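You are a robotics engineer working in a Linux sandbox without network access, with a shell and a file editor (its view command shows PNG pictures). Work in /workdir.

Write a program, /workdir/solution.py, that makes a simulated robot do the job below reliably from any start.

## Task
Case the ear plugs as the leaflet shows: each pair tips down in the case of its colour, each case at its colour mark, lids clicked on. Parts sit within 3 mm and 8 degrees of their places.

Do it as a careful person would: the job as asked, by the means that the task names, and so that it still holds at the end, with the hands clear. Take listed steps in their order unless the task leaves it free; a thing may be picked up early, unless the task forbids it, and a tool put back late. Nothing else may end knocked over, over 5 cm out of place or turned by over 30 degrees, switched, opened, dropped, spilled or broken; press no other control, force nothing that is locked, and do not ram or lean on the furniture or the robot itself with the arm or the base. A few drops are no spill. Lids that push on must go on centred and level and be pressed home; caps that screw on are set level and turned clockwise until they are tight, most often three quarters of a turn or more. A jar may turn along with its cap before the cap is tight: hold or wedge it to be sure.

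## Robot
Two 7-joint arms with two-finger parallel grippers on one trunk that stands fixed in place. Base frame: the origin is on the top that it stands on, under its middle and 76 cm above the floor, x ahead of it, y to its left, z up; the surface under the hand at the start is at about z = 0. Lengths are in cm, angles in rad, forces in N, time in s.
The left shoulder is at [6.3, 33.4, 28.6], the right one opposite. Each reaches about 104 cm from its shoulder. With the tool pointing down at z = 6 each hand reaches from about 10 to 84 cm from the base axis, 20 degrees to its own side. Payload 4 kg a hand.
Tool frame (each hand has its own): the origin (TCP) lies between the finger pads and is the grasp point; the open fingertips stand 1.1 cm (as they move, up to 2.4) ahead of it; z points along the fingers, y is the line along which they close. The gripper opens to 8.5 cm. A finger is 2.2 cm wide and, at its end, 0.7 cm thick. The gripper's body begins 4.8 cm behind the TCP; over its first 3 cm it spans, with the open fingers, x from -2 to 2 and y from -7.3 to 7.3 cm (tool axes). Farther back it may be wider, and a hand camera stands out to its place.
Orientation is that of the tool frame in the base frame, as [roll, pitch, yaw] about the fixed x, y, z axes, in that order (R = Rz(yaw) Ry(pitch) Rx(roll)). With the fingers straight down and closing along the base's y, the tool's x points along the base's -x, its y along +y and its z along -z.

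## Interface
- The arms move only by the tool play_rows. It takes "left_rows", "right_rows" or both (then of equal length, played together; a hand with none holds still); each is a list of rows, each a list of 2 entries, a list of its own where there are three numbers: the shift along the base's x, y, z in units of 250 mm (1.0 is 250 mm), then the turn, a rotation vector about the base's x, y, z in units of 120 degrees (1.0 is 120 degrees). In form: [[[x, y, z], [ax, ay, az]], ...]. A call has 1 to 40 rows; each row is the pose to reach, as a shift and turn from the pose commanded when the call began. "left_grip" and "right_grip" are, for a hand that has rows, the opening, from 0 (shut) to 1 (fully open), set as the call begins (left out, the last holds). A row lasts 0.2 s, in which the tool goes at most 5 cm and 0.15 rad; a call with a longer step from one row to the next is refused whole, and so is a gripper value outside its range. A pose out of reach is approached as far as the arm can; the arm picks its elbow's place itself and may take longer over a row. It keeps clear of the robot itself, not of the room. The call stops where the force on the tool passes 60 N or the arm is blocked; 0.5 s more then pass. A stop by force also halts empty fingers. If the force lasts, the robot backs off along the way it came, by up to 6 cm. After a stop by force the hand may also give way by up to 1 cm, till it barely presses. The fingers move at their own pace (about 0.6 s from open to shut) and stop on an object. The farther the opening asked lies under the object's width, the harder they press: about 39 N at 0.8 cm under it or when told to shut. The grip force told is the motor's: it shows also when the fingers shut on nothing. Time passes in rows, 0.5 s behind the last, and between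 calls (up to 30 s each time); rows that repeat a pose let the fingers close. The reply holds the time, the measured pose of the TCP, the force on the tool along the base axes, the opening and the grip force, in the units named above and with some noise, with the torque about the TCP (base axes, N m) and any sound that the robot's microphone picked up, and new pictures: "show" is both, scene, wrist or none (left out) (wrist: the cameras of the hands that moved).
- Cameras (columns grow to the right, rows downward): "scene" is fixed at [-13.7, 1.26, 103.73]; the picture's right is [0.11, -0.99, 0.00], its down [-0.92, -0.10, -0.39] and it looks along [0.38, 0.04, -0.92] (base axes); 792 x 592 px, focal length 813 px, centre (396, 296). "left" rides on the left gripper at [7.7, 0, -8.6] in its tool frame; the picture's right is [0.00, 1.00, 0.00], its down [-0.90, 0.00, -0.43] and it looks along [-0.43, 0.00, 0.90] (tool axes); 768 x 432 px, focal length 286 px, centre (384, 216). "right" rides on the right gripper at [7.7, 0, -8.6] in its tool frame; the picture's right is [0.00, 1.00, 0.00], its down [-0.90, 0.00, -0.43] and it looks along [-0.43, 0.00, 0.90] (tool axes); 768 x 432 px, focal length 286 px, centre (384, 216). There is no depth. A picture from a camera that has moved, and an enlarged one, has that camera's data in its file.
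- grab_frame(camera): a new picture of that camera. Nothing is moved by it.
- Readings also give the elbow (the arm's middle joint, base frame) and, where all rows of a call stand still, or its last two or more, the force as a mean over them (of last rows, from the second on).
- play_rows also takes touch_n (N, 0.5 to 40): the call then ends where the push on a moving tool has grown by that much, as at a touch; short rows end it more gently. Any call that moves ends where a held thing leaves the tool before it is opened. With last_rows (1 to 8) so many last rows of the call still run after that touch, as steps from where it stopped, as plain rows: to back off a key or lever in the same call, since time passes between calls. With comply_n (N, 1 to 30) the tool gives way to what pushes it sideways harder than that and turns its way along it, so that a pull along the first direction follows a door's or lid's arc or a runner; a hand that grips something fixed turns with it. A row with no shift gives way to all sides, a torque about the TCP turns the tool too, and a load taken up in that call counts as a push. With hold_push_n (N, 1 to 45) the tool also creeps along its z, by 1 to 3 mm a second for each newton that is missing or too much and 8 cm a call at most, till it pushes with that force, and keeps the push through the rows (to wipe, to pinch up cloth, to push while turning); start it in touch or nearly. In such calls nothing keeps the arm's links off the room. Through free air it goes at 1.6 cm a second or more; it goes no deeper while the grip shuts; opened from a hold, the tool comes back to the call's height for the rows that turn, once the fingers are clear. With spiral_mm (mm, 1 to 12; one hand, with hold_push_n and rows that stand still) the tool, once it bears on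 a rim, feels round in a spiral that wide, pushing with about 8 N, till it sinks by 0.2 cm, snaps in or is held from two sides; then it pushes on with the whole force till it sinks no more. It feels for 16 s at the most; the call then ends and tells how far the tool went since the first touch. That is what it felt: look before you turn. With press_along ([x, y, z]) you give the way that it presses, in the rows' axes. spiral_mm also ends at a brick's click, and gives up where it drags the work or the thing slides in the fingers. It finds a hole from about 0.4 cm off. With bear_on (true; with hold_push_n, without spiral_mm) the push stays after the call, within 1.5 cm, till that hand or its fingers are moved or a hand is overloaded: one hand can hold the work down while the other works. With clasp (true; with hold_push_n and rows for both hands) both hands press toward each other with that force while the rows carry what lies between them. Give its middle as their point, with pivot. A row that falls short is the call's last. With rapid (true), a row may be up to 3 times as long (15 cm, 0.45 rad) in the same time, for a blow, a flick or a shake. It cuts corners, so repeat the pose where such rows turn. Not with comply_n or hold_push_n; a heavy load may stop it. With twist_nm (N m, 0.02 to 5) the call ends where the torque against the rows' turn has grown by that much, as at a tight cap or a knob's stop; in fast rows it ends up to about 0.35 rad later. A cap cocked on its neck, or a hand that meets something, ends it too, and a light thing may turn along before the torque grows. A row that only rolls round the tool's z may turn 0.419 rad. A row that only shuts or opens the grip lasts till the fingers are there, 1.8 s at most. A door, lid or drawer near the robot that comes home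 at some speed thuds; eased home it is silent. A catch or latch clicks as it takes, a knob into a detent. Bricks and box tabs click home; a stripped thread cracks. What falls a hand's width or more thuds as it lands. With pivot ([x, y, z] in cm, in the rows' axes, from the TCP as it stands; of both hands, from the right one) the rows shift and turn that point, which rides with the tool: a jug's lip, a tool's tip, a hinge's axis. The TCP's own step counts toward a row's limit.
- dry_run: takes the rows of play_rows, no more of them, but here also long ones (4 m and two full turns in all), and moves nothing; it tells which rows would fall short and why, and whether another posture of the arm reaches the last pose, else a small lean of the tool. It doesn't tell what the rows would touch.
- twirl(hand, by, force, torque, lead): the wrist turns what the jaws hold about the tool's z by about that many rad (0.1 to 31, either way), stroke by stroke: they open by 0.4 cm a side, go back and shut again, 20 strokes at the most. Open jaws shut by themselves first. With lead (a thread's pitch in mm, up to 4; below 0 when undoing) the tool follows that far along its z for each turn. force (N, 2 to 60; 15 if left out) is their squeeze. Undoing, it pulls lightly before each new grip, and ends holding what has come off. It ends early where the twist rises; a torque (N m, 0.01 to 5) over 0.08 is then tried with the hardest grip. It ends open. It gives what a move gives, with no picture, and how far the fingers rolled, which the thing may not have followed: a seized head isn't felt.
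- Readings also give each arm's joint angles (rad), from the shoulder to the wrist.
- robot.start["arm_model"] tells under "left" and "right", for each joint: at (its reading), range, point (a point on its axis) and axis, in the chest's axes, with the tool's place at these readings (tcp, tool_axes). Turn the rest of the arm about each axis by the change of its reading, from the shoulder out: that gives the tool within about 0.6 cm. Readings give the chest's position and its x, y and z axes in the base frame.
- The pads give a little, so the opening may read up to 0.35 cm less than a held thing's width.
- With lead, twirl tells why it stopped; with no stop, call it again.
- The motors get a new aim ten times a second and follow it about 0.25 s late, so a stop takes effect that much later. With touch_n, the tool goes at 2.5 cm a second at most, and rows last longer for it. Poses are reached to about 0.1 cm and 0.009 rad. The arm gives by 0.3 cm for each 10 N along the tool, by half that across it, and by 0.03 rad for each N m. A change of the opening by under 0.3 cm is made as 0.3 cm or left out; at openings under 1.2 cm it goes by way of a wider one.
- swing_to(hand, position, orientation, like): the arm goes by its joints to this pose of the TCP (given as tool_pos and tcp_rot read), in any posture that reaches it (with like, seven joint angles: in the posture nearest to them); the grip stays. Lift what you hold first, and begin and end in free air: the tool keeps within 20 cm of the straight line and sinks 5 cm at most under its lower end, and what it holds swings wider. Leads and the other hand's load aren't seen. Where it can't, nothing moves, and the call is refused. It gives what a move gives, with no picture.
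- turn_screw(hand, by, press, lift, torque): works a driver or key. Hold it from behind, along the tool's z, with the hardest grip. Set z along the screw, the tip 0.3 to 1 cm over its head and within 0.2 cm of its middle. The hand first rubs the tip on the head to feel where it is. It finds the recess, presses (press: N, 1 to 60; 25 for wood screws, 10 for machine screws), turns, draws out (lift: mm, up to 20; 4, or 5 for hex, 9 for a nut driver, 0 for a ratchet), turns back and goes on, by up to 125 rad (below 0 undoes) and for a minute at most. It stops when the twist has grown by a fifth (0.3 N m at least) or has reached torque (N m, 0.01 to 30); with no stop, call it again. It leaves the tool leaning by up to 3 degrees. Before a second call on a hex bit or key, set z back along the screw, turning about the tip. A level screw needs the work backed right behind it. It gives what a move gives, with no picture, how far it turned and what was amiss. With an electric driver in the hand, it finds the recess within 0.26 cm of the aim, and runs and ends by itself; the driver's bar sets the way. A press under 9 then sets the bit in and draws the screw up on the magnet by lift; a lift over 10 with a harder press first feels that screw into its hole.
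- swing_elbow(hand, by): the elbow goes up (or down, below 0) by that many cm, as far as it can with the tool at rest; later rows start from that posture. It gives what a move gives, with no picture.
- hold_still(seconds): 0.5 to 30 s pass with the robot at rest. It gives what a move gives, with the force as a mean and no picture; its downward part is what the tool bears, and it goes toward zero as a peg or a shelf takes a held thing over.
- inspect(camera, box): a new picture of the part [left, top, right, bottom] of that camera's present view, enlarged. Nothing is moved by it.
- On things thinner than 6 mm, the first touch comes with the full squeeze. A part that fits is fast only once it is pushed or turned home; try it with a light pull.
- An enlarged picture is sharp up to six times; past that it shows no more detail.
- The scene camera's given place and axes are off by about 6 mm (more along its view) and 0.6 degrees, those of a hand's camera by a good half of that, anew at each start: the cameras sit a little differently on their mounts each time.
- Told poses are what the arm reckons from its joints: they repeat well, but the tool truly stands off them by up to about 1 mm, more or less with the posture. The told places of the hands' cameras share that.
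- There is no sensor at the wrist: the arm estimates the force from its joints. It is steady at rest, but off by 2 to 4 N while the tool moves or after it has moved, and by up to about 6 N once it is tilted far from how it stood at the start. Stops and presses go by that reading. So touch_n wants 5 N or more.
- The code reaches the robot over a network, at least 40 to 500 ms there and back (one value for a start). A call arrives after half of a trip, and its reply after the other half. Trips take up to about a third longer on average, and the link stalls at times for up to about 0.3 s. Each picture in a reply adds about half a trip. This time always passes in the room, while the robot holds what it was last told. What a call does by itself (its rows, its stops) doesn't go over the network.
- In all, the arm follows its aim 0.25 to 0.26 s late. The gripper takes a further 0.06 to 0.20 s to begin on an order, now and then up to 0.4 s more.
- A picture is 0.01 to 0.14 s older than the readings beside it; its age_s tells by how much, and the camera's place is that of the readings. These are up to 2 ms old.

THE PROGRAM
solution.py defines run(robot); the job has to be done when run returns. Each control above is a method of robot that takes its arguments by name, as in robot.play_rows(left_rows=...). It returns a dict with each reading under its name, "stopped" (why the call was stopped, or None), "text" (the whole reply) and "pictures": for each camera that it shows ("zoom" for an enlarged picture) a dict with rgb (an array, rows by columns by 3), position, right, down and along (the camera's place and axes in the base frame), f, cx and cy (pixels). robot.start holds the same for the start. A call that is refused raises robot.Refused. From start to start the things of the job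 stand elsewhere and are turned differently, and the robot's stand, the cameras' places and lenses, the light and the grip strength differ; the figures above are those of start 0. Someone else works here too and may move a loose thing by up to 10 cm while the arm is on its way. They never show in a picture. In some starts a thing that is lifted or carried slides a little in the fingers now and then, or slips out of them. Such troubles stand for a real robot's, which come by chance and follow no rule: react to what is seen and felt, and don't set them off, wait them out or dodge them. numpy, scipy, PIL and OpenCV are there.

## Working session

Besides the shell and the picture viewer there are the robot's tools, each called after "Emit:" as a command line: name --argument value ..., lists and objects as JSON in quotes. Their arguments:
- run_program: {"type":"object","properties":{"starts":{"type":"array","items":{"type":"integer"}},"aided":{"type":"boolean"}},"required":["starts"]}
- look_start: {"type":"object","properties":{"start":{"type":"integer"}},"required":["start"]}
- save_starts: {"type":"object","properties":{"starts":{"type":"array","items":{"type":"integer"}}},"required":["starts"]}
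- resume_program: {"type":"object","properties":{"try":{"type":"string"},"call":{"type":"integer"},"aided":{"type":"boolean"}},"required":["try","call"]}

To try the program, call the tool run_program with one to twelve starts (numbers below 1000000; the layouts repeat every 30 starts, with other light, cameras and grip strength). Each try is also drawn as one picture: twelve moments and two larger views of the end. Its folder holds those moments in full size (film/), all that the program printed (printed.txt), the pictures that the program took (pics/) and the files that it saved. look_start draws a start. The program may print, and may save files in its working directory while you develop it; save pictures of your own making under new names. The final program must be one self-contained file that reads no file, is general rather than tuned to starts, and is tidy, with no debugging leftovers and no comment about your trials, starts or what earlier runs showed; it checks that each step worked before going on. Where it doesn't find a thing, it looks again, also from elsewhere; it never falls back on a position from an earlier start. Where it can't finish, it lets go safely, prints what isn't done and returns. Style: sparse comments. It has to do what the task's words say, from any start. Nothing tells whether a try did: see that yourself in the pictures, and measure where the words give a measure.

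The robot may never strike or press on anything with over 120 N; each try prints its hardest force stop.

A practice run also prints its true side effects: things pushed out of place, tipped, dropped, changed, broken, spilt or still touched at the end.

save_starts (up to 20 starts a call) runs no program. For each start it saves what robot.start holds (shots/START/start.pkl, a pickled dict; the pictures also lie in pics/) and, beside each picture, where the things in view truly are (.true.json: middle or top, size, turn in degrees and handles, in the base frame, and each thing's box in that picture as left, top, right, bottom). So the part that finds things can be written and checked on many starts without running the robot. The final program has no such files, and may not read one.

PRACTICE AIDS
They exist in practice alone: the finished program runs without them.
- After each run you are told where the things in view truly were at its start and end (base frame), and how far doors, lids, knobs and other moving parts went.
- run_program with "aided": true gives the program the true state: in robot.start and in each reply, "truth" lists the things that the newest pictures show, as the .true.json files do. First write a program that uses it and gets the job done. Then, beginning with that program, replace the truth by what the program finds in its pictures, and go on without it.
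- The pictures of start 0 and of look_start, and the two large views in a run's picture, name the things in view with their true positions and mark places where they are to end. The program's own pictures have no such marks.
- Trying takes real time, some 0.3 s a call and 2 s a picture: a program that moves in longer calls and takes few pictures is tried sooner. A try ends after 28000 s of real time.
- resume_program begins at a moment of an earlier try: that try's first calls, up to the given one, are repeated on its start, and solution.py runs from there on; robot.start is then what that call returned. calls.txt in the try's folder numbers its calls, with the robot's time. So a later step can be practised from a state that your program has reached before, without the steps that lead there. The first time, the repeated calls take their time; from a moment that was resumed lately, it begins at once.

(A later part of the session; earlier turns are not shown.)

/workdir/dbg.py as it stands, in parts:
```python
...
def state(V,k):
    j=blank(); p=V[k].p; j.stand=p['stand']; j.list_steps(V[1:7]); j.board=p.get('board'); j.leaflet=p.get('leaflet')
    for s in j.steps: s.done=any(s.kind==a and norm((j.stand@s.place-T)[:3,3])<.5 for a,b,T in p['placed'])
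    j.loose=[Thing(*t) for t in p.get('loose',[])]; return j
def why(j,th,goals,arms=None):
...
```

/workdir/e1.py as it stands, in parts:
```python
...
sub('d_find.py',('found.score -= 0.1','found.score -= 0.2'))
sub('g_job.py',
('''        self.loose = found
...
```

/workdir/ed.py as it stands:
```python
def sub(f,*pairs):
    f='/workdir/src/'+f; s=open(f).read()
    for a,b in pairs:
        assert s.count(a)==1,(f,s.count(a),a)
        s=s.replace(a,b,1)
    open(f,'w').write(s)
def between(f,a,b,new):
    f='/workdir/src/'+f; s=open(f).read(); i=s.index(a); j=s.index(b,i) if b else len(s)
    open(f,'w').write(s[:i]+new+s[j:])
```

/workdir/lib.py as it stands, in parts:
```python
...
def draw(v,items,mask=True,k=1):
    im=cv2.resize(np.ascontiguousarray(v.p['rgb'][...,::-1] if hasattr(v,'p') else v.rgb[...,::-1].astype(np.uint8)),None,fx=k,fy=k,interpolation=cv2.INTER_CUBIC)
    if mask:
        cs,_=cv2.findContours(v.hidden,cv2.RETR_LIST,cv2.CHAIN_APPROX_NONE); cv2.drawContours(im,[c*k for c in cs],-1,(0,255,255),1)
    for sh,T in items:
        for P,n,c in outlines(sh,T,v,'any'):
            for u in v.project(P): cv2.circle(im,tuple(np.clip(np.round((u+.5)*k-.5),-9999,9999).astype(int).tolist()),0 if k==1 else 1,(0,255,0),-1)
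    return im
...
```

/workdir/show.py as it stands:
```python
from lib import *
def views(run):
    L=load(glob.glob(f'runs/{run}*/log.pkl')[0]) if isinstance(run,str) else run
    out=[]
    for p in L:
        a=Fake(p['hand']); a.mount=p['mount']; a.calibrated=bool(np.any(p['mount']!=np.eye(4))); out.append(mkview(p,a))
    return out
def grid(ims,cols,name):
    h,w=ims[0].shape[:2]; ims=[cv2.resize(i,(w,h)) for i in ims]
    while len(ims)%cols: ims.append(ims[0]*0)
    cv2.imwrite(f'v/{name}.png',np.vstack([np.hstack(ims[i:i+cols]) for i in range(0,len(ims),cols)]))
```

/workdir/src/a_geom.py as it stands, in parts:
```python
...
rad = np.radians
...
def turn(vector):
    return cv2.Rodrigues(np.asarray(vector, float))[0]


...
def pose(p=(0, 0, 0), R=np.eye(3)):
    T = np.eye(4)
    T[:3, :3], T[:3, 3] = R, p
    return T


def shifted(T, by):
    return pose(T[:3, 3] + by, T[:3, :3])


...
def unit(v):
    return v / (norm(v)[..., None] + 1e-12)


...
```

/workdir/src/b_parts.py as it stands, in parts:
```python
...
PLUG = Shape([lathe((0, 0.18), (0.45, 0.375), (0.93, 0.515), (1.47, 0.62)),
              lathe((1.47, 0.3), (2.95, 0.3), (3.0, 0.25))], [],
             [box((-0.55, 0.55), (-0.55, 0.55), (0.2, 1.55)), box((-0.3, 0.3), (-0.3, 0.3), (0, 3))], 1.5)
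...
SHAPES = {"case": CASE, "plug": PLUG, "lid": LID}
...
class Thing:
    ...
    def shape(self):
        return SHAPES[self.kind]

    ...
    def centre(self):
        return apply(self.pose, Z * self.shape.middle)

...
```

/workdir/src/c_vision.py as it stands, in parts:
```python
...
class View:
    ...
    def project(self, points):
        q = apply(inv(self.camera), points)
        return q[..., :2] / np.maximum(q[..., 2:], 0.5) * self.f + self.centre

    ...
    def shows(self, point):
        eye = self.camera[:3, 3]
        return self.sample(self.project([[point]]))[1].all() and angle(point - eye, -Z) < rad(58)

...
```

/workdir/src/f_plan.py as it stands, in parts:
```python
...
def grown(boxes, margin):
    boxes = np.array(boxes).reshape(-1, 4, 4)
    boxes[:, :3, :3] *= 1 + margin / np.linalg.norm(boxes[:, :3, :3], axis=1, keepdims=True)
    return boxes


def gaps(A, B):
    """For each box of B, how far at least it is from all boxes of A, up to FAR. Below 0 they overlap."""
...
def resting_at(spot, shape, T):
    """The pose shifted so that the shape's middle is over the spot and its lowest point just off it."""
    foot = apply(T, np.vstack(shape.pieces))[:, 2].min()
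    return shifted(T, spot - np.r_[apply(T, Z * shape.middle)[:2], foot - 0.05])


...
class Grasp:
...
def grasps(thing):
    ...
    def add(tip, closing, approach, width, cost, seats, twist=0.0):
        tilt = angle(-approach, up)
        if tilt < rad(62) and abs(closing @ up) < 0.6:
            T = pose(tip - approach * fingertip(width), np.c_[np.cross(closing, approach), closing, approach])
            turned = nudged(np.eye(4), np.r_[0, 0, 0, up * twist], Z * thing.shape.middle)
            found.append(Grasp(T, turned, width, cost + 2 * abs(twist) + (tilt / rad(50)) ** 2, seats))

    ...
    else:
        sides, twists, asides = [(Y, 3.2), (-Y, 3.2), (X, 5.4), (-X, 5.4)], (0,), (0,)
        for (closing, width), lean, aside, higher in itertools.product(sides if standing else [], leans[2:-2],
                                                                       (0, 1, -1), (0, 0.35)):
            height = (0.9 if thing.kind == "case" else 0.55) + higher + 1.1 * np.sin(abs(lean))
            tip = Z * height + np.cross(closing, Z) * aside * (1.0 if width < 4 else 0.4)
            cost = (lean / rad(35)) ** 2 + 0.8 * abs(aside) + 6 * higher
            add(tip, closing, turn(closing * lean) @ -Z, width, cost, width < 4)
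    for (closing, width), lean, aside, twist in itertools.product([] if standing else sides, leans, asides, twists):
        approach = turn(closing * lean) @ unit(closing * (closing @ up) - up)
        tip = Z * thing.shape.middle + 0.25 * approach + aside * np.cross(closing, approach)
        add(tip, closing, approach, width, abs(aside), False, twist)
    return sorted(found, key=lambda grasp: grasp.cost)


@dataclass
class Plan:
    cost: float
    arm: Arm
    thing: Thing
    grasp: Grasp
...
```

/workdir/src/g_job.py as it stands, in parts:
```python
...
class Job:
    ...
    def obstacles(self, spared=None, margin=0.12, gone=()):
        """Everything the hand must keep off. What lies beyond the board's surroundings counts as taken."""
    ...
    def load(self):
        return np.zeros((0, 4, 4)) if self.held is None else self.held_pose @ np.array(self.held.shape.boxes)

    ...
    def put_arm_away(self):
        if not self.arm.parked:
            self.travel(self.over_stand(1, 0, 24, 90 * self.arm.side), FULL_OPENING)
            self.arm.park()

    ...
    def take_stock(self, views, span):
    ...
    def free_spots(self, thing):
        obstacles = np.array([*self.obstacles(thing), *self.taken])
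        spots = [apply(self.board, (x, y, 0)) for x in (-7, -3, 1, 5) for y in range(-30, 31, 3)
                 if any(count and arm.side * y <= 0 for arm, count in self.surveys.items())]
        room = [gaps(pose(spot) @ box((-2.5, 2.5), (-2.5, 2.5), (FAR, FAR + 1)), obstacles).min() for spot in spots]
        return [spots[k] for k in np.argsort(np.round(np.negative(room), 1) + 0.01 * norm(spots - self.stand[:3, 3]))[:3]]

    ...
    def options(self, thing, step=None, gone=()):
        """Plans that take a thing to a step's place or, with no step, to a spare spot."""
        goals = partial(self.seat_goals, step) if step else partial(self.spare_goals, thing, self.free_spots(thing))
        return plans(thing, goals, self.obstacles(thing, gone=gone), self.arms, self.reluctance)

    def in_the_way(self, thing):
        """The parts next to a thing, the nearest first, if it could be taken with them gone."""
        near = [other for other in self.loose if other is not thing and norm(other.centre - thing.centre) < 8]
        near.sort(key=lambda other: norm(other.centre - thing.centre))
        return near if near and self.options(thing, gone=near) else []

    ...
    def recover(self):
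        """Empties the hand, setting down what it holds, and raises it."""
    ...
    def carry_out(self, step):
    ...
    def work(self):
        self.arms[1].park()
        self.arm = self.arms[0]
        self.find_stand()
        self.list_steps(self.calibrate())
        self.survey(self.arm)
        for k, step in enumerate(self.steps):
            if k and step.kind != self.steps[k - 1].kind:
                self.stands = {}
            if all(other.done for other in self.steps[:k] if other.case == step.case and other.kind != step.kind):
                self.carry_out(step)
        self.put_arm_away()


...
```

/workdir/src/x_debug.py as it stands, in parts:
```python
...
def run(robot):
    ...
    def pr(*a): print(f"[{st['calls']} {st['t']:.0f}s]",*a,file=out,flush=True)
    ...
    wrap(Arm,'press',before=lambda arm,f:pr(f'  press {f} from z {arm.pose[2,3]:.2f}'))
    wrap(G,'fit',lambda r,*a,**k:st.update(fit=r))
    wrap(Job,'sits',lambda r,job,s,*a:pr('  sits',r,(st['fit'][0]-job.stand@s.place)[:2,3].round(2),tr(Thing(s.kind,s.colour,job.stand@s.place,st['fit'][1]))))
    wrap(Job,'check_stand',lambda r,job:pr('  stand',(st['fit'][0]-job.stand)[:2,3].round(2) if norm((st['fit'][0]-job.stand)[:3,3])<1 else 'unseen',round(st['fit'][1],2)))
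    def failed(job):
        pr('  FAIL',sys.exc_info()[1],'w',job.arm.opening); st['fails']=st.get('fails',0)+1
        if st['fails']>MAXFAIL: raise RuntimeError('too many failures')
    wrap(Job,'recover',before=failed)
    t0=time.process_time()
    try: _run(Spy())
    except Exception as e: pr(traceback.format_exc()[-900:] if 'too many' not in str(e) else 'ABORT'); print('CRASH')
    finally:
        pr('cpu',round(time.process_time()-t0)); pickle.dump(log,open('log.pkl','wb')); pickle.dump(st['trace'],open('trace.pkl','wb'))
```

```bash
cd /workdir && cat > t9.py <<'EOF'
from dbg import *
L=load('runs/029_start16/log.pkl'); V=views(L)
ks=[i for i,p in enumerate(L) if 340<p['call']<=373 and p['name']=='survey']
print(ks,[L[k]['call'] for k in ks], L[ks[0]]['hand'])
j=state(V,ks[0]); j.surveys[j.arms[0]]=1; j.surveys[j.arms[1]]=1; j.last_seen['purple plug']=np.array([26,-22,2])
arm=[a for a in j.arms if a.name==L[ks[0]]['hand']][0]
j.take_stock([V[k] for k in ks],np.sort(j.stand[1,3]+arm.side*np.array([14,-52])))
for t in j.loose: print(t.name,t.centre.round(1),round(np.degrees(t.tilt)),t.pose[:3,2].round(2),round(t.score,2))
print('board',j.board[:3,3])
for k in ks:
  for t in L[k]['truth']:
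    if 'plug' in t['name'] and abs(t['centre'][1]+22)<2: print(t); break
th=[t for t in j.loose if t.name=='purple plug'][0]
st=[s for s in j.steps if s.name=='purple plug' and not s.done][0]
why(j,th,partial(j.seat_goals,st))
why(j,th,partial(j.spare_goals,th,j.free_spots(th)))
ims=[]
for k in ks:
    if V[k].shows(th.centre):
        u=V[k].project([th.centre])[0].astype(int); im=draw(V[k],[(t.shape,t.pose) for t in j.loose],False,3)
        im=cv2.copyMakeBorder(im,240,240,240,240,0); ims.append(im[u[1]*3:u[1]*3+480,u[0]*3:u[0]*3+480])
grid(ims[:6],3,'s8')
EOF
python3 t9.py; grep -n "purple plug" runs/029_start16/out.txt | head; sed -n '/\[320/,/\[400/p' runs/029_start16/out.txt | cut -c1-200
```

```text
[78, 79, 80] [342, 345, 348] left
purple plug [ 29.8 -22.2   1.5] 80 [-0.04  0.98  0.17] 0.95
white plug [ 36.4 -20.4   2.4] 0 [0. 0. 1.] 0.95
clear lid [40.  -1.9  2.1] 0 [-0.  0.  1.] 0.89
white plug [ 21.4 -18.2   2.4] 0 [-0.  0.  1.] 0.88
clear lid [39.2 14.1  2. ] 0 [-0. -0.  1.] 0.87
clear lid [40.8 20.1  2.2] 0 [-0.  0.  1.] 0.76
clear lid [40.3 -8.2  2.1] 0 [-0. -0.  1.] 0.75
purple plug [ 32.7 -18.2   2.5] 0 [-0. -0.  1.] 0.68
board [32.38817096  4.8066384   0.90056239]
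{'name': 'sample ear plug', 'centre': [29.8, -22.1, 1.5], 'size': [1.2, 1.2, 3.0], 'yaw': -175.0, 'tilt': 79, 'foot_top_z': [0.5, 2.6]}
{'name': 'sample ear plug', 'centre': [29.8, -22.1, 1.5], 'size': [1.2, 1.2, 3.0], 'yaw': -175.0, 'tilt': 79, 'foot_top_z': [0.5, 2.6]}
{'name': 'sample ear plug', 'centre': [29.8, -22.1, 1.5], 'size': [1.2, 1.2, 3.0], 'yaw': -175.0, 'tilt': 79, 'foot_top_z': [0.5, 2.6]}
purple plug [ 29.8 -22.2   1.5] 80 {'nogoal': 650, 'pick16/3': 110, 'pick17/17': 66, 'pick16/2': 47, 'pick35/17': 33, 'pick16/9': 16, 'pick14/0': 16, 'pick14/1': 14, 'pick15/8': 12, 'pick14/17': 10, 'pick34/17': 8, 'pick15/3': 2, 'pick15/2': 2}
purple plug [ 29.8 -22.2   1.5] 80 {'nogoal': 336, 'pick16/3': 125, 'pick16/2': 110, 'pick16/1': 101, 'pick16/0': 90, 'strain': 82, 'pick15/2': 32, 'pick14/17': 24, 'pick15/3': 24, 'pick13/13': 20, 'pick17/17': 14, 'pick13/14': 10, 'pick25/17': 5, 'pick15/4': 3, 'pick9/15': 3, 'pick35/17': 2, 'pick14/1': 2, 'pick16/9': 2, 'pick27/7': 1}
70:[303 315s] == purple plug
72:[312 326s]   seen purple plug [ 30.12 -30.94   1.5 ] tilt 0 sc 0.95 | err [ 0.02  0.06 -0.  ] ttilt 0 dyaw 0.0
78:[357 365s]   seen purple plug [ 32.71 -18.09   2.47] tilt 0 sc 0.89 | err [ 0.01  0.11 -0.13] ttilt 0 dyaw 0.0
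79:[366 374s]   held purple plug [22.79  3.14  8.06] tilt 0 sc 0.58 | err [-0.01  0.14 -0.24] ttilt 1 dyaw 0.0 moved [-0.02 -0.   -0.11] w 0.52
83:[373 382s]   sits True [ 0.01 -0.  ] purple plug [30.5   3.13  4.4 ] tilt 0 sc 0.89 | err [-0.    0.13 -0.  ] ttilt 0 dyaw 0.0
84:[373 382s] == purple plug
85:[373 382s]   FAIL the purple plug can't be got at w 1.48
88:[400 404s]   FAIL the purple plug can't be got at w 8.48
91:[427 431s]   FAIL the purple plug can't be got at w 8.48
94:[454 458s]   FAIL the purple plug can't be got at w 8.48
[320 334s]     . play_rows [[-1.6, -0.7, 0.9]] ['stopped in row 6 (left hand): the held thing left the tool; the commanded pose is now the measured one']
[320 334s]   FAIL the left arm didn't get there: stopped in row 6 (left hand): the held thing left the tool; the commanded pose is now the measured one w 0.0
[348 353s]   seen clear lid [40.86 20.14  2.05] tilt 0 sc 0.91 | err [-0.04  0.04 -0.05] ttilt 0 dyaw -0.2
[348 353s] stock pp0.93 cl0.91 wp0.91 wp0.82 cl0.81 pp0.77 cl0.76 cl0.74 leaflet [17.  13.6]
[351 353s]   plan left direct cost 2.0 open 2.0 at [ 32.7 -18.2   2.5] head -270>-270 lean 0>0
[357 365s]   seen purple plug [ 32.71 -18.09   2.47] tilt 0 sc 0.89 | err [ 0.01  0.11 -0.13] ttilt 0 dyaw 0.0
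[366 374s]   held purple plug [22.79  3.14  8.06] tilt 0 sc 0.58 | err [-0.01  0.14 -0.24] ttilt 1 dyaw 0.0 moved [-0.02 -0.   -0.11] w 0.52
[367 374s]   stand [-0.04  0.02] 0.95
[370 379s]   lower short 0.02 off [-0.02 -0.01] stand [29.29  5.08]
[370 379s]   home True 0.02 off [-0.02 -0.01]
[373 382s]   sits True [ 0.01 -0.  ] purple plug [30.5   3.13  4.4 ] tilt 0 sc 0.89 | err [-0.    0.13 -0.  ] ttilt 0 dyaw 0.0
[373 382s] == purple plug
[373 382s]   FAIL the purple plug can't be got at w 1.48
[400 404s]   seen clear lid [39.14 14.03  2.05] tilt 0 sc 0.82 | err [-0.06  0.03 -0.05] ttilt 0 dyaw 0.6
```

View /workdir/v/s8.png

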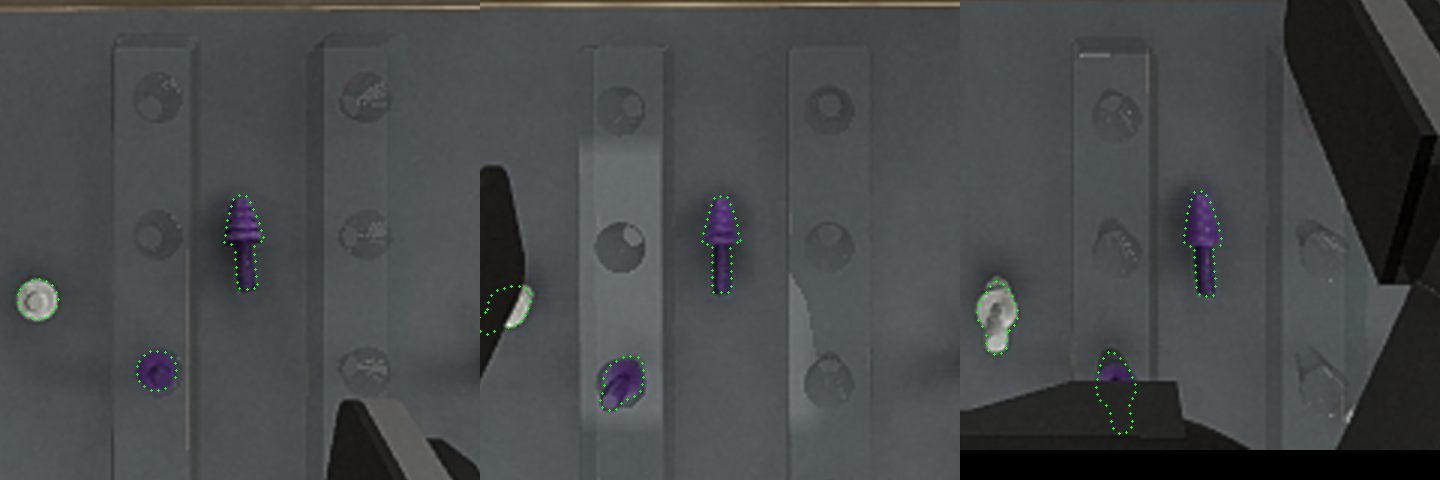

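```bash
cd /workdir && cat src/e_arm.py src/a_geom.py; cat ed.py mk.sh
```

```text
# ---------------------------------------------------------------- arms

WRIST = 31.3


class Arm:
    def __init__(self, robot, name):
        self.robot, self.name = robot, name
        self.side = 1 if name == "left" else -1
        self.shoulder = np.add(robot.start["arm_model"][name]["point"][1], robot.start["chest position"])
        self.mount = np.eye(4)
        self.calibrated = self.parked = self.clicked = False
        self.read(robot.start)
        self.aim = self.pose
        self.lens = robot.start["pictures"][name]
        self.camera = inv(self.pose) @ camera_pose(self.lens)

    def read(self, reply):
        self.reply = reply
        R = Rotation.from_euler("xyz", reply[self.name + "_tcp_rot"]).as_matrix()
        self.pose = pose(reply[self.name + "_tool_pos"], R)
        self.opening = reply[self.name + "_grip_width"]
        self.roll = reply[self.name + "_joint angles"][6]
        self.clicked |= any(sound in str(reply.get("heard")) for sound in ("snap", "click"))

    def look(self, at=None, height=7.0):
        """A new view; given a point, it is enlarged to about that many cm round it."""
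        if at is None:
            reply = self.robot.grab_frame(camera=self.name)
        else:
            q = apply(inv(self.pose @ self.camera @ self.mount), at)
            size = np.array(self.lens["rgb"].shape[1::-1])
            half = size * np.clip(height * self.lens["f"] / q[2] / size[1], 1 / 5, 1) / 2
            middle = np.clip(q[:2] / q[2] * self.lens["f"] + size / 2, half, size - half)
            reply = self.robot.inspect(camera=self.name, box=[int(v) for v in (*(middle - half), *(middle + half))])
        return View(next(iter(reply["pictures"].values())), self)

    def bearing(self, p):
        return np.arctan2(p[1] - self.shoulder[1], p[0] - self.shoulder[0])

    def split(self, T, roll=0.0):
        """Position, heading and lean of a pose. The heading is wound as the last joint allows."""
        lean = swing(-Z, T[:3, 2])
        heading = heading_of(turn(-lean) @ T[:3, :3] @ DOWN)
        middle = self.bearing(T[:3, 3] - WRIST * T[:3, 2]) - np.pi - self.side * roll
        heading += 2 * np.pi * np.round((middle - heading) / (2 * np.pi))
        return np.r_[T[:3, 3], heading, lean]

    def strain(self, T):
        """0 well inside the arm's reach, 1 and more at its limits."""
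        wrist = T[:3, 3] - WRIST * T[:3, 2]
        stretch = norm(wrist - self.shoulder)
        roll = abs(self.split(T)[3] + np.pi - self.bearing(wrist))
        return max(0, (stretch - 67) / 5.5, (31 - stretch) / 5.5, (roll - rad(145)) / rad(22))

    def path(self, poses, step=4.0, turn_step=0.12):
        """Poses, a row apart, from the present aim through the given ones."""
        rows, a = [], self.split(self.aim, self.roll)
        for T in poses:
            d = self.split(T) - a
            if norm(d[:3]) < 12 and abs(abs(d[3]) - 2 * np.pi) < 0.3:
                d[3] -= np.sign(d[3]) * 2 * np.pi
            n = int(np.ceil(max(norm(d[:3]) / step, (abs(d[3]) + norm(d[4:])) / turn_step, 1)))
            for k in range(1, n + 1):
                q = a + d * k / n
                rows.append(pose(q[:3], turn(q[4:]) @ tool_axes(q[3])))
            a = a + d
        return rows

    def rows(self, poses):
        rows, last = [], np.zeros(3)
        for T in poses:
            v = rotvec(T[:3, :3] @ self.aim[:3, :3].T)
            last = min(v, v - 2 * np.pi * unit(v), key=lambda w: norm(w - last))
            rows.append([((T[:3, 3] - self.aim[:3, 3]) / 25).tolist(), (last / rad(120)).tolist()])
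        return {self.name + "_rows": rows}

    def reaches(self, *poses):
        try:
            return "fall short" not in self.robot.dry_run(**self.rows(self.path(poses, 30, 1.0)[:40]))["text"]
        except self.robot.Refused:
            return False

    def play(self, poses, opening=None, **options):
        """Plays one call; false if it was stopped or fell short."""
        if opening is not None:
            options[self.name + "_grip"] = float(np.clip(opening / FULL_OPENING, 0, 1))
        try:
            self.read(self.robot.play_rows(**self.rows(poses), **options))
        except self.robot.Refused as refusal:
            raise Failed(f"a move was refused: {refusal}")
        arrived = not self.reply["stopped"] and "short by" not in self.reply["text"]
        if "row's line" in self.reply["text"]:
            way = unit(poses[-1][:3, 3] - self.aim[:3, 3])
            self.aim = shifted(poses[-1], way * (way @ (self.pose - poses[-1])[:3, 3]))
        else:
            self.aim = poses[-1] if arrived and "hold_push_n" not in options else self.pose
        return arrived

    def attempt(self, *poses, step=4.0, opening=None, **options):
        rows = self.path(poses, step)
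        rows += rows[-1:]
        while rows:
            turns = [norm(rotvec(T[:3, :3] @ self.aim[:3, :3].T)) for T in rows[:40]]
            n = next((k for k, a in enumerate(turns) if a > 2.9), len(turns))
            if not self.play(rows[:n], opening, **options):
                return False
            rows, opening = rows[n:], None
        return True

    def move(self, *poses, **options):
        """Moves in free air. The aim is kept from drifting off the pose that the arm tells."""
        if not self.attempt(*poses, **options):
            raise Failed(f"the {self.name} arm didn't get there: {self.reply['stopped'] or 'out of reach'}")
        off = (self.pose - self.aim)[:3, 3]
        self.aim = shifted(self.aim, off * (1 if norm(off) > 0.3 else 0.25))

    def grip(self, opening):
        self.play([self.aim], opening)

    def feel_in(self, force):
        """Feels round for the opening that the held thing bears on, and pushes it in."""
        self.play([self.aim] * 3, hold_push_n=force, spiral_mm=3, press_along=[0, 0, -1])

    def press(self, force):
        self.attempt(shifted(self.aim, -Z * force / 13), step=0.2, touch_n=force)
        self.attempt(shifted(self.aim, Z * (self.pose - self.aim)[2, 3]))

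    def arc(self, start, end):
        return [pose(np.r_[self.shoulder[:2], 51] + turn(Z * a) @ X * 31, tool_axes(a - 0.75 * np.pi))
                for a in np.linspace(start, end, 6)]

    def park(self):
        """Swings the hand high up and out to its own side, out of the other arm's way."""
        if not self.parked:
            self.move(shifted(self.aim, Z * max(0, 30 - self.aim[2, 3])),
                      *self.arc(self.bearing(self.aim[:3, 3]), self.side * np.pi / 2))
            self.parked = True

    def unpark(self, toward):
        if self.parked:
            self.parked = False
            self.move(*self.arc(self.side * np.pi / 2, self.bearing(toward)))
"""Cases the ear plugs: cases into the stand, pairs of plugs into the cases, lids clicked on.

Lengths are in cm, angles in rad. Poses are 4 x 4 matrices in the base frame.
"""
import contextlib
import copy
import itertools
from dataclasses import dataclass
from functools import partial

import cv2
import numpy as np
from scipy.spatial.transform import Rotation

X, Y, Z = np.eye(3)
DOWN = np.diag([-1.0, 1.0, -1.0])
rad = np.radians


class Failed(Exception):
    """A step didn't work; it may be tried again."""


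class Missing(Failed):
    """A part can't be found anywhere."""


# ---------------------------------------------------------------- geometry

def turn(vector):
    return cv2.Rodrigues(np.asarray(vector, float))[0]


def rotvec(R):
    return Rotation.from_matrix(R).as_rotvec()


def pose(p=(0, 0, 0), R=np.eye(3)):
    T = np.eye(4)
    T[:3, :3], T[:3, 3] = R, p
    return T


def shifted(T, by):
    return pose(T[:3, 3] + by, T[:3, :3])


def inv(T):
    return pose(-T[:3, :3].T @ T[:3, 3], T[:3, :3].T)


def apply(T, points):
    return np.asarray(points) @ T[:3, :3].T + T[:3, 3]


def norm(v):
    return np.linalg.norm(v, axis=-1)


def unit(v):
    return v / (norm(v)[..., None] + 1e-12)


def swing(a, b):
    """Rotation vector of the least turn that takes direction a to direction b."""
    axis = np.cross(a, b)
    if norm(axis) < 1e-9:
        return np.zeros(3) if a @ b > 0 else np.pi * unit(np.cross(a, (0.6, 0.8, 0.01)))
    return unit(axis) * np.arctan2(norm(axis), a @ b)


def angle(a, b):
    return np.arctan2(norm(np.cross(a, b)), a @ b)


def heading_of(T):
    return np.arctan2(T[1, 0], T[0, 0])


def tool_axes(heading, lean=0.0, side=0.0):
    """Heading 0 has the camera toward the robot; a positive lean raises the camera's side."""
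    return turn(Z * heading) @ DOWN @ turn(Y * lean) @ turn(X * side)

def sub(f,*pairs):
    f='/workdir/src/'+f; s=open(f).read()
    for a,b in pairs:
        assert s.count(a)==1,(f,s.count(a),a)
        s=s.replace(a,b,1)
    open(f,'w').write(s)
def between(f,a,b,new):
    f='/workdir/src/'+f; s=open(f).read(); i=s.index(a); j=s.index(b,i) if b else len(s)
    open(f,'w').write(s[:i]+new+s[j:])
#!/bin/bash
cd /workdir; if [ "$1" = final ]; then cat src/[a-w]_*.py > solution.py; else cat src/[a-w]_*.py src/x_debug.py > solution.py; fi; python3 -m pyflakes solution.py 2>/dev/null | head; python3 -c "import ast;ast.parse(open('solution.py').read())"; wc -l solution.py
```

```bash
cd /workdir && grep -h "seen .* plug" runs/0[12]*/out.txt | awk '{for(i=1;i<=NF;i++) if($i=="tilt" && $(i+1)>8){print; break}}' | cut -c1-130 | awk 'NR%1==0' | head -60; grep -c "left the tool" runs/02[5-9]*/out.txt | tr '\n' ' '
```

```text
[319 476s]   seen white plug [ 46.05 -43.65   0.78] tilt 41 sc 0.36 | err [ 24.55 -18.65  -1.62] ttilt 0 dyaw 0.0
[349 483s]   seen purple plug [ 14.16 -30.06   0.67] tilt 78 sc 0.85 | err [0.16 0.14 0.07] ttilt 79 dyaw 0.0
[375 537s]   seen purple plug [24.55 26.1   1.31] tilt 85 sc 0.88 | err [ 0.15  0.1  -0.19] ttilt 79 dyaw 0.0
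[384 547s]   seen purple plug [24.48 26.04  1.41] tilt 76 sc 0.84 | err [ 0.08  0.04 -0.09] ttilt 79 dyaw 0.0
[392 554s]   seen purple plug [24.55 26.08  1.39] tilt 85 sc 0.87 | err [ 0.15  0.08 -0.11] ttilt 79 dyaw 0.0
[401 564s]   seen purple plug [24.48 26.05  1.38] tilt 76 sc 0.86 | err [ 0.08  0.05 -0.12] ttilt 79 dyaw 0.0
[409 570s]   seen purple plug [24.54 26.06  1.44] tilt 86 sc 0.86 | err [ 0.14  0.06 -0.06] ttilt 79 dyaw 0.0
[418 581s]   seen purple plug [24.48 26.03  1.39] tilt 76 sc 0.86 | err [ 0.08  0.03 -0.11] ttilt 79 dyaw 0.0
[426 587s]   seen purple plug [24.54 26.07  1.34] tilt 85 sc 0.88 | err [ 0.14  0.07 -0.16] ttilt 79 dyaw 0.0
[312 447s]   seen purple plug [ 18.88 -37.73   0.36] tilt 75 sc 0.83 | err [-0.02 -0.13 -0.24] ttilt 79 dyaw 0.0
[357 504s]   seen purple plug [ 18.88 -37.74   0.34] tilt 75 sc 0.82 | err [-0.02 -0.14 -0.26] ttilt 79 dyaw 0.0
[385 541s]   seen purple plug [ 19.23 -37.55   0.82] tilt 78 sc 0.80 | err [0.33 0.05 0.22] ttilt 79 dyaw 0.0
[392 550s]   seen purple plug [ 18.94 -37.69   0.47] tilt 77 sc 0.85 | err [ 0.04 -0.09 -0.13] ttilt 79 dyaw 0.0
[418 603s]   seen purple plug [29.72 15.08  1.42] tilt 86 sc 0.90 | err [ 0.12 -0.02 -0.08] ttilt 79 dyaw 0.0
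[426 608s]   seen purple plug [29.77 15.1   1.36] tilt 84 sc 0.90 | err [ 0.17  0.   -0.14] ttilt 79 dyaw 0.0
[318 390s]   seen teal plug [ 30.08 -36.58   0.6 ] tilt 80 sc 0.88 | err [-0.02  0.02 -0.  ] ttilt 79 dyaw 0.0
[370 482s]   seen teal plug [33.25 19.75  1.5 ] tilt 80 sc 0.90 | err [-0.05 -0.05 -0.  ] ttilt 79 dyaw 0.0
[214 286s]   seen red plug [ 31.19 -24.94   1.5 ] tilt 80 sc 0.87 | err [-0.11  0.06  0.  ] ttilt 79 dyaw 0.0
[319 441s]   seen purple plug [ 14.07 -30.09   0.6 ] tilt 80 sc 0.83 | err [0.07 0.11 0.  ] ttilt 79 dyaw 0.0
[344 495s]   seen purple plug [24.55 25.97  1.5 ] tilt 80 sc 0.83 | err [ 0.15  0.07 -0.  ] ttilt 79 dyaw 0.0
[256 316s]   seen teal plug [ 31.02 -36.6    0.6 ] tilt 80 sc 0.89 | err [-0.18 -0.   -0.  ] ttilt 79 dyaw 0.0
[284 346s]   seen teal plug [29.31 20.66  1.5 ] tilt 80 sc 0.98 | err [-0.09 -0.14 -0.  ] ttilt 79 dyaw 0.0
[333 409s]   seen purple plug [ 22.57 -29.53   1.5 ] tilt 80 sc 0.86 | err [-0.13 -0.03 -0.  ] ttilt 79 dyaw 0.0
[358 461s]   seen purple plug [29.47 20.79  1.5 ] tilt 80 sc 0.91 | err [ 0.07 -0.11 -0.  ] ttilt 79 dyaw 0.0
[255 299s]   seen teal plug [ 14.04 -11.67   0.6 ] tilt 80 sc 0.89 | err [ 0.04 -0.07 -0.  ] ttilt 79 dyaw 0.0
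[238 303s]   seen red plug [ 31.2  -24.93   1.5 ] tilt 80 sc 0.85 | err [-0.1   0.07  0.  ] ttilt 79 dyaw 0.0
[306 408s]   seen purple plug [ 14.09 -30.08   0.6 ] tilt 80 sc 0.85 | err [0.09 0.12 0.  ] ttilt 79 dyaw 0.0
[332 461s]   seen purple plug [24.58 25.98  1.5 ] tilt 80 sc 0.79 | err [ 0.18  0.08 -0.  ] ttilt 79 dyaw 0.0
[270 371s]   seen teal plug [ 14.23 -20.81   0.6 ] tilt 80 sc 0.90 | err [ 0.23 -0.01  0.  ] ttilt 81 dyaw 0.0
[266 295s]   seen teal plug [ 30.07 -36.59   0.6 ] tilt 80 sc 0.88 | err [-0.03  0.01 -0.  ] ttilt 79 dyaw 0.0
[288 329s]   seen teal plug [33.31 20.25  1.5 ] tilt 80 sc 0.82 | err [-0.09 -0.15 -0.  ] ttilt 79 dyaw 0.0
[437 502s]   seen white plug [ 22.57 -19.74   1.5 ] tilt 80 sc 0.82 | err [-0.03  0.06 -0.  ] ttilt 79 dyaw 0.0
[266 365s]   seen teal plug [ 14.23 -20.78   0.6 ] tilt 80 sc 0.90 | err [ 0.23  0.02 -0.  ] ttilt 85 dyaw 0.0
[352 425s]   seen teal plug [ 26.99 -36.42   0.6 ] tilt 80 sc 0.91 | err [-0.01  0.08 -0.  ] ttilt 80 dyaw 0.0
[378 459s]   seen teal plug [28.56 21.08  1.5 ] tilt 80 sc 0.91 | err [ 0.06 -0.02 -0.  ] ttilt 79 dyaw 0.0
[410 479s]   seen purple plug [ 17.73 -41.4    0.6 ] tilt 80 sc 0.82 | err [ 0.13  0.1  -0.  ] ttilt 79 dyaw 0.0
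[436 530s]   seen purple plug [24.79 15.55  1.5 ] tilt 80 sc 0.88 | err [ 0.09 -0.05 -0.  ] ttilt 79 dyaw 0.0
[821 991s]   seen teal plug [ 35.03 -40.98   1.53] tilt 11 sc 0.92 | err [ 0.03 -0.08  0.03] ttilt 0 dyaw 0.0
[1100 1345s]   seen purple plug [ 24.83 -42.23   0.6 ] tilt 80 sc 0.91 | err [ 0.03 -0.03  0.  ] ttilt 79 dyaw 0.0
[1102 1346s]   seen purple plug [ 24.78 -42.24   0.6 ] tilt 80 sc 0.84 | err [-0.02 -0.04 -0.  ] ttilt 79 dyaw 0.0
[1184 1454s]   seen purple plug [33.43 16.09  1.5 ] tilt 80 sc 0.87 | err [ 0.03  0.09 -0.  ] ttilt 79 dyaw 0.0
[442 490s]   seen purple plug [ 27.34 -23.54   3.34] tilt 58 sc 0.95 | err [ 0.04 -0.04 -0.06] ttilt 55 dyaw 0.0
[406 487s]   seen purple plug [ 35.29 -23.35   1.96] tilt 50 sc 0.97 | err [-0.01  0.05 -0.14] ttilt 48 dyaw 0.0
[278 376s]   seen teal plug [ 14.15 -20.77   0.6 ] tilt 80 sc 0.84 | err [ 0.15  0.03 -0.  ] ttilt 84 dyaw 0.0
[416 443s]   seen purple plug [ 24.83 -42.1    0.6 ] tilt 80 sc 0.98 | err [0.03 0.1  0.  ] ttilt 79 dyaw 0.0
[620 484s]   seen purple plug [ 24.77 -42.12   0.6 ] tilt 80 sc 0.85 | err [ 0.07  0.08 -0.  ] ttilt 79 dyaw 0.0
[635 501s]   seen purple plug [ 24.74 -42.14   0.6 ] tilt 80 sc 0.80 | err [ 0.04  0.06 -0.  ] ttilt 79 dyaw 0.0
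[656 525s]   seen purple plug [33.51 16.03  1.5 ] tilt 80 sc 0.88 | err [ 0.01  0.03 -0.  ] ttilt 79 dyaw 0.0
[313 331s]   seen teal plug [ 14.03 -11.58   0.6 ] tilt 80 sc 0.46 | err [ 0.03  0.02 -0.  ] ttilt 79 dyaw 0.0
[470 520s]   seen teal plug [ 14.08 -11.69   0.6 ] tilt 80 sc 0.83 | err [ 0.08 -0.09 -0.  ] ttilt 79 dyaw 0.0
runs/025_start27/out.txt:0 runs/026_start14/out.txt:0 runs/026_start18/out.txt:0 runs/026_start27/out.txt:0 runs/026_start28/out.txt:0 runs/026_start4/out.txt:0 runs/026_start8/out.txt:0 runs/027_start1/out.txt:4 runs/027_start2/out.txt:2 runs/027_start27/out.txt:0 runs/027_start3/out.txt:0 runs/027_start5/out.txt:0 runs/027_start8/out.txt:0 runs/028_start1/out.txt:0 runs/028_start10/out.txt:0 runs/028_start11/out.txt:0 runs/028_start12/out.txt:6 runs/028_start6/out.txt:0 runs/028_start9/out.txt:0 runs/029_start10/out.txt:2 runs/029_start13/out.txt:0 runs/029_start16/out.txt:2 runs/029_start19/out.txt:0 runs/029_start20/out.txt:2 runs/029_start21/out.txt:0 
```

```bash
cd /workdir && nproc && cat > t17.py <<'EOF'
from dbg import *
from multiprocessing import Pool
L=load('runs/029_start16/log.pkl'); V=views(L)
k0=[i for i,p in enumerate(L) if p['step'] and p['step'][:2]==('plug','red')][0]
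base=state(V,k0)
def one(seed):
    rng=np.random.default_rng(seed)
    j=copy.copy(base); j.loose=[copy.deepcopy(t) for t in base.loose]; j.steps=copy.deepcopy(base.steps)
    j.surveys={a:1 for a in j.arms}; j.arm=j.arms[1]
    off=np.array([rng.choice([-5,0]),rng.choice([0,-5,-10]),0]); j.stand=shifted(j.stand,off); j.board=shifted(j.board,off); j.leaflet=shifted(j.leaflet,off)
    for t in j.loose: t.pose=shifted(t.pose,off)
    n=rng.integers(8); steps=[s for s in j.steps if s.kind=='plug']
    for s in steps[:n+1]:
        j.loose.remove([t for t in j.loose if t.name==s.name][0])
    for s in steps[:n]: s.done=True
    st=steps[n]; ob=j.obstacles(None,0)
    while True:
        p=j.board[:3,3]+[rng.uniform(-17,8),rng.uniform(-42,-8),0]
        on=abs(p[0]-j.board[0,3])<12 and abs(p[1]-j.board[1,3])<35
        R=turn(Z*rng.uniform(0,7))@turn(Y*rad(80))
        T=resting_at(np.r_[p[:2],j.board[2,3] if on else 0],PLUG,pose(R=R)); T=shifted(T,-Z*.05)
        th=Thing('plug',st.colour,T,0.9)
        B=grown(shifted(T,Z*.3)@np.array(PLUG.boxes),0)
        if gaps(B,ob).min()>0.0 and p[0]>11: break
    j.loose.append(th)
    r='direct' if j.options(th,st) else 'aside' if j.options(th) else 'neigh' if j.in_the_way(th) else 'none'
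    return r,(th.centre-j.board[:3,3]).round(1),th.centre.round(1),round(np.degrees(np.arctan2(T[1,2],T[0,2]))),n
if __name__=='__main__':
    print([ (t.name,(t.centre-base.board[:3,3]).round(1).tolist()) for t in base.loose if t.kind=='plug'])
    t=time.time()
    with Pool(os.cpu_count()) as P: R=P.map(one,range(int(sys.argv[1])),1)
    print(collections.Counter(r[0] for r in R),time.time()-t)
    for r in R:
        if r[0] in('none','neigh'): print(*r)
EOF
export OMP_NUM_THREADS=1 OPENBLAS_NUM_THREADS=1; timeout 560 python3 t17.py 200
```

```text
2
[]multiprocessing.pool.RemoteTraceback: 
"""
Traceback (most recent call last):
  File "/workdir/t17.py", line 14, in one
    j.loose.remove([t for t in j.loose if t.name==s.name][0])
                   ~~~~~~~~~~~~~~~~~~~~~~~~~~~~~~~~~~~~~~^^^
IndexError: list index out of range
"""

The above exception was the direct cause of the following exception:

Traceback (most recent call last):
  File "/workdir/t17.py", line 31, in <module>
    with Pool(os.cpu_count()) as P: R=P.map(one,range(int(sys.argv[1])),1)
                                      ~~~~~^^^^^^^^^^^^^^^^^^^^^^^^^^^^^^^
IndexError: list index out of range
```

```bash
cd /workdir && sed -i "s/^k0=.*/k0=[i for i,p in enumerate(L) if sum(t[0]=='plug' for t in p['loose'])==8 and len(p['placed'])==4][0]/" t17.py; export OMP_NUM_THREADS=1 OPENBLAS_NUM_THREADS=1; timeout 560 python3 t17.py 200 2>&1 | tail -50
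```

```text
[('purple plug', [-2.2, -35.7, 0.6]), ('teal plug', [3.9, -33.5, 1.5]), ('red plug', [-8.4, -30.1, 1.5]), ('red plug', [1.2, -15.7, 1.5]), ('teal plug', [-12.4, -15.1, 0.6]), ('purple plug', [0.3, -23.0, 1.5]), ('white plug', [4.0, -25.2, 1.5]), ('white plug', [-10.9, -23.0, 1.5])]
Counter({'direct': 119, 'aside': 61, 'none': 19, 'neigh': 1}) 262.15726375579834
none [ -3.1 -29.5   0.6] [ 29.3 -34.7   1.5] 86 0
none [ -4.2 -18.4   0.6] [ 23.2 -18.6   1.5] -98 3
none [ -1.9 -22.5   0.6] [ 25.5 -22.7   1.5] -97 6
none [  2.5 -32.2   0.6] [ 29.9 -32.4   1.5] -82 4
none [  1.7 -11.9   0.6] [ 34.1 -17.1   1.5] 91 1
none [ -4.  -27.8   0.6] [ 28.4 -28.    1.5] -81 0
none [-14.1 -30.1  -0.3] [ 13.3 -35.3   0.6] 96 7
none [ -3.4 -14.1   0.6] [ 29.  -19.3   1.5] 0 1
none [-13.   -8.4  -0.3] [ 19.4 -13.6   0.6] 103 6
none [-15.3 -25.3  -0.3] [ 12.1 -30.5   0.6] -27 1
none [ -2.2 -19.9   0.6] [ 30.2 -20.1   1.5] 68 5
none [ -3.  -26.1   0.6] [ 29.4 -31.3   1.5] 88 5
none [  2.6 -30.6   0.6] [ 35.  -25.8   1.5] -85 4
none [ -2.1 -21.8   0.6] [ 25.3 -27.    1.5] -62 0
none [ -0.9 -14.3   0.6] [31.5 -9.5  1.5] 2 7
none [  0.6 -34.1   0.6] [ 33.  -39.3   1.5] 18 0
neigh [ -9.7 -22.6   0.6] [ 22.7 -17.8   1.5] 101 0
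none [-12.5 -41.2  -0.3] [ 14.9 -36.4   0.6] 122 7
none [-14.5 -28.4  -0.3] [ 12.9 -33.6   0.6] -123 1
none [  2.6 -31.8   0.6] [ 30.  -27.    1.5] -117 1
```

```bash
cd /workdir && python3 - <<'EOF'
from ed import *
sub('f_plan.py',("""    for (closing, width), lean, aside, twist in itertools.product([] if standing else sides, leans, asides, twists):
        approach = turn(closing * lean) @ unit(closing * (closing @ up) - up)
        tip = Z * thing.shape.middle + 0.25 * approach + aside * np.cross(closing, approach)
        add(tip, closing, approach, width, abs(aside), False, twist)
""","""    for (closing, width), lean, aside, twist in itertools.product([] if standing else sides, leans, asides, twists):
        approach = turn(closing * lean) @ unit(closing * (closing @ up) - up)
        tip = Z * thing.shape.middle + 0.25 * approach + aside * np.cross(closing, approach)
        add(tip, closing, approach, width, abs(aside), False, twist)
    if thing.kind == "plug" and not standing:
        for a, lean, aside in itertools.product(rad((0, 180, 15, -15, 165, -165)), leans[3:-3], asides):
            closing = turn(up * a) @ unit(Z - up * up[2])
            approach = turn(closing * lean) @ -up
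            tip = Z * PLUG.middle - up * (0.42 - 1.1 * np.sin(abs(lean))) + aside * np.cross(closing, -up)
            if abs(aside) + 1.5 * abs(np.sin(a)) < 0.85:
                add(tip, closing, approach, 2.9, 1.5 + abs(aside) + 4 * abs(np.sin(a)), False)
"""))
EOF
export OMP_NUM_THREADS=1 OPENBLAS_NUM_THREADS=1; timeout 560 python3 t17.py 200 2>&1 | tail -50
```

```text
[('purple plug', [-2.2, -35.7, 0.6]), ('teal plug', [3.9, -33.5, 1.5]), ('red plug', [-8.4, -30.1, 1.5]), ('red plug', [1.2, -15.7, 1.5]), ('teal plug', [-12.4, -15.1, 0.6]), ('purple plug', [0.3, -23.0, 1.5]), ('white plug', [4.0, -25.2, 1.5]), ('white plug', [-10.9, -23.0, 1.5])]
Counter({'direct': 119, 'aside': 77, 'none': 2, 'neigh': 2}) 271.22297835350037
none [ -2.1 -21.8   0.6] [ 25.3 -27.    1.5] -62 0
neigh [  0.6 -34.1   0.6] [ 33.  -39.3   1.5] 18 0
none [-14.5 -28.4  -0.3] [ 12.9 -33.6   0.6] -123 1
neigh [  2.6 -31.8   0.6] [ 30.  -27.    1.5] -117 1
```

```bash
cd /workdir && python3 - <<'EOF'
from ed import *
between('f_plan.py','    if thing.kind == "plug" and not standing:','    return sorted(found','''    if thing.kind == "plug" and not standing:
        for a, lean, aside in itertools.product(rad(np.arange(0, 360, 15)), leans[3:-3], np.linspace(-0.8, 0.8, 7)):
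            closing, skew = turn(up * a) @ unit(Z - up * up[2]), abs(np.sin(a))
            tip = Z * PLUG.middle - up * (0.42 - 1.1 * np.sin(abs(lean))) + aside * np.cross(closing, -up)
            if abs(aside) + 1.5 * skew < 1.05:
                add(tip, closing, turn(closing * lean) @ -up, 2.9, 1.5 + abs(aside) + 5 * skew, False)
''')
between('g_job.py','        for k, step in enumerate(self.steps):',None,'''        for kind in SHAPES:
            for k, step in 2 * [(k, step) for k, step in enumerate(self.steps) if step.kind == kind]:
                due = all(other.done for other in self.steps[:k] if other.case == step.case and other.kind != kind)
                if due and not step.done:
                    self.carry_out(step)
            self.stands = {}
        self.put_arm_away()


def run(robot):
    job = Job(robot)
    try:
        job.work()
    except Exception as failure:
        print(f"Stopped: {failure}.")
        with contextlib.suppress(Exception):
            job.recover()
    undone = [f"{step.case} {step.kind}" for step in job.steps if not step.done]
    print("Not done: " + (", ".join(undone) or "everything") if undone or not job.steps else "All done.")
''')
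sub('x_debug.py',("""    t0=time.process_time()
""","""    work=Job.work
    def traced(job):
        try: work(job)
        except Exception as e:
            pr(traceback.format_exc()[-900:] if 'too many' not in str(e) else 'ABORT'); raise
    Job.work=traced
    t0=time.process_time()
"""))
EOF
./mk.sh; export OMP_NUM_THREADS=1 OPENBLAS_NUM_THREADS=1; timeout 560 python3 t17.py 200 2>&1 | tail -n +2; rm -rf runs/*/pics; df -h . | tail -1
```

```text
1587 solution.py
Counter({'direct': 119, 'aside': 79, 'neigh': 2}) 280.132675409317
neigh [  0.6 -34.1   0.6] [ 33.  -39.3   1.5] 18 0
neigh [  2.6 -31.8   0.6] [ 30.  -27.    1.5] -117 1
/dev/vda        252G  4.4G   77G   6% /
```

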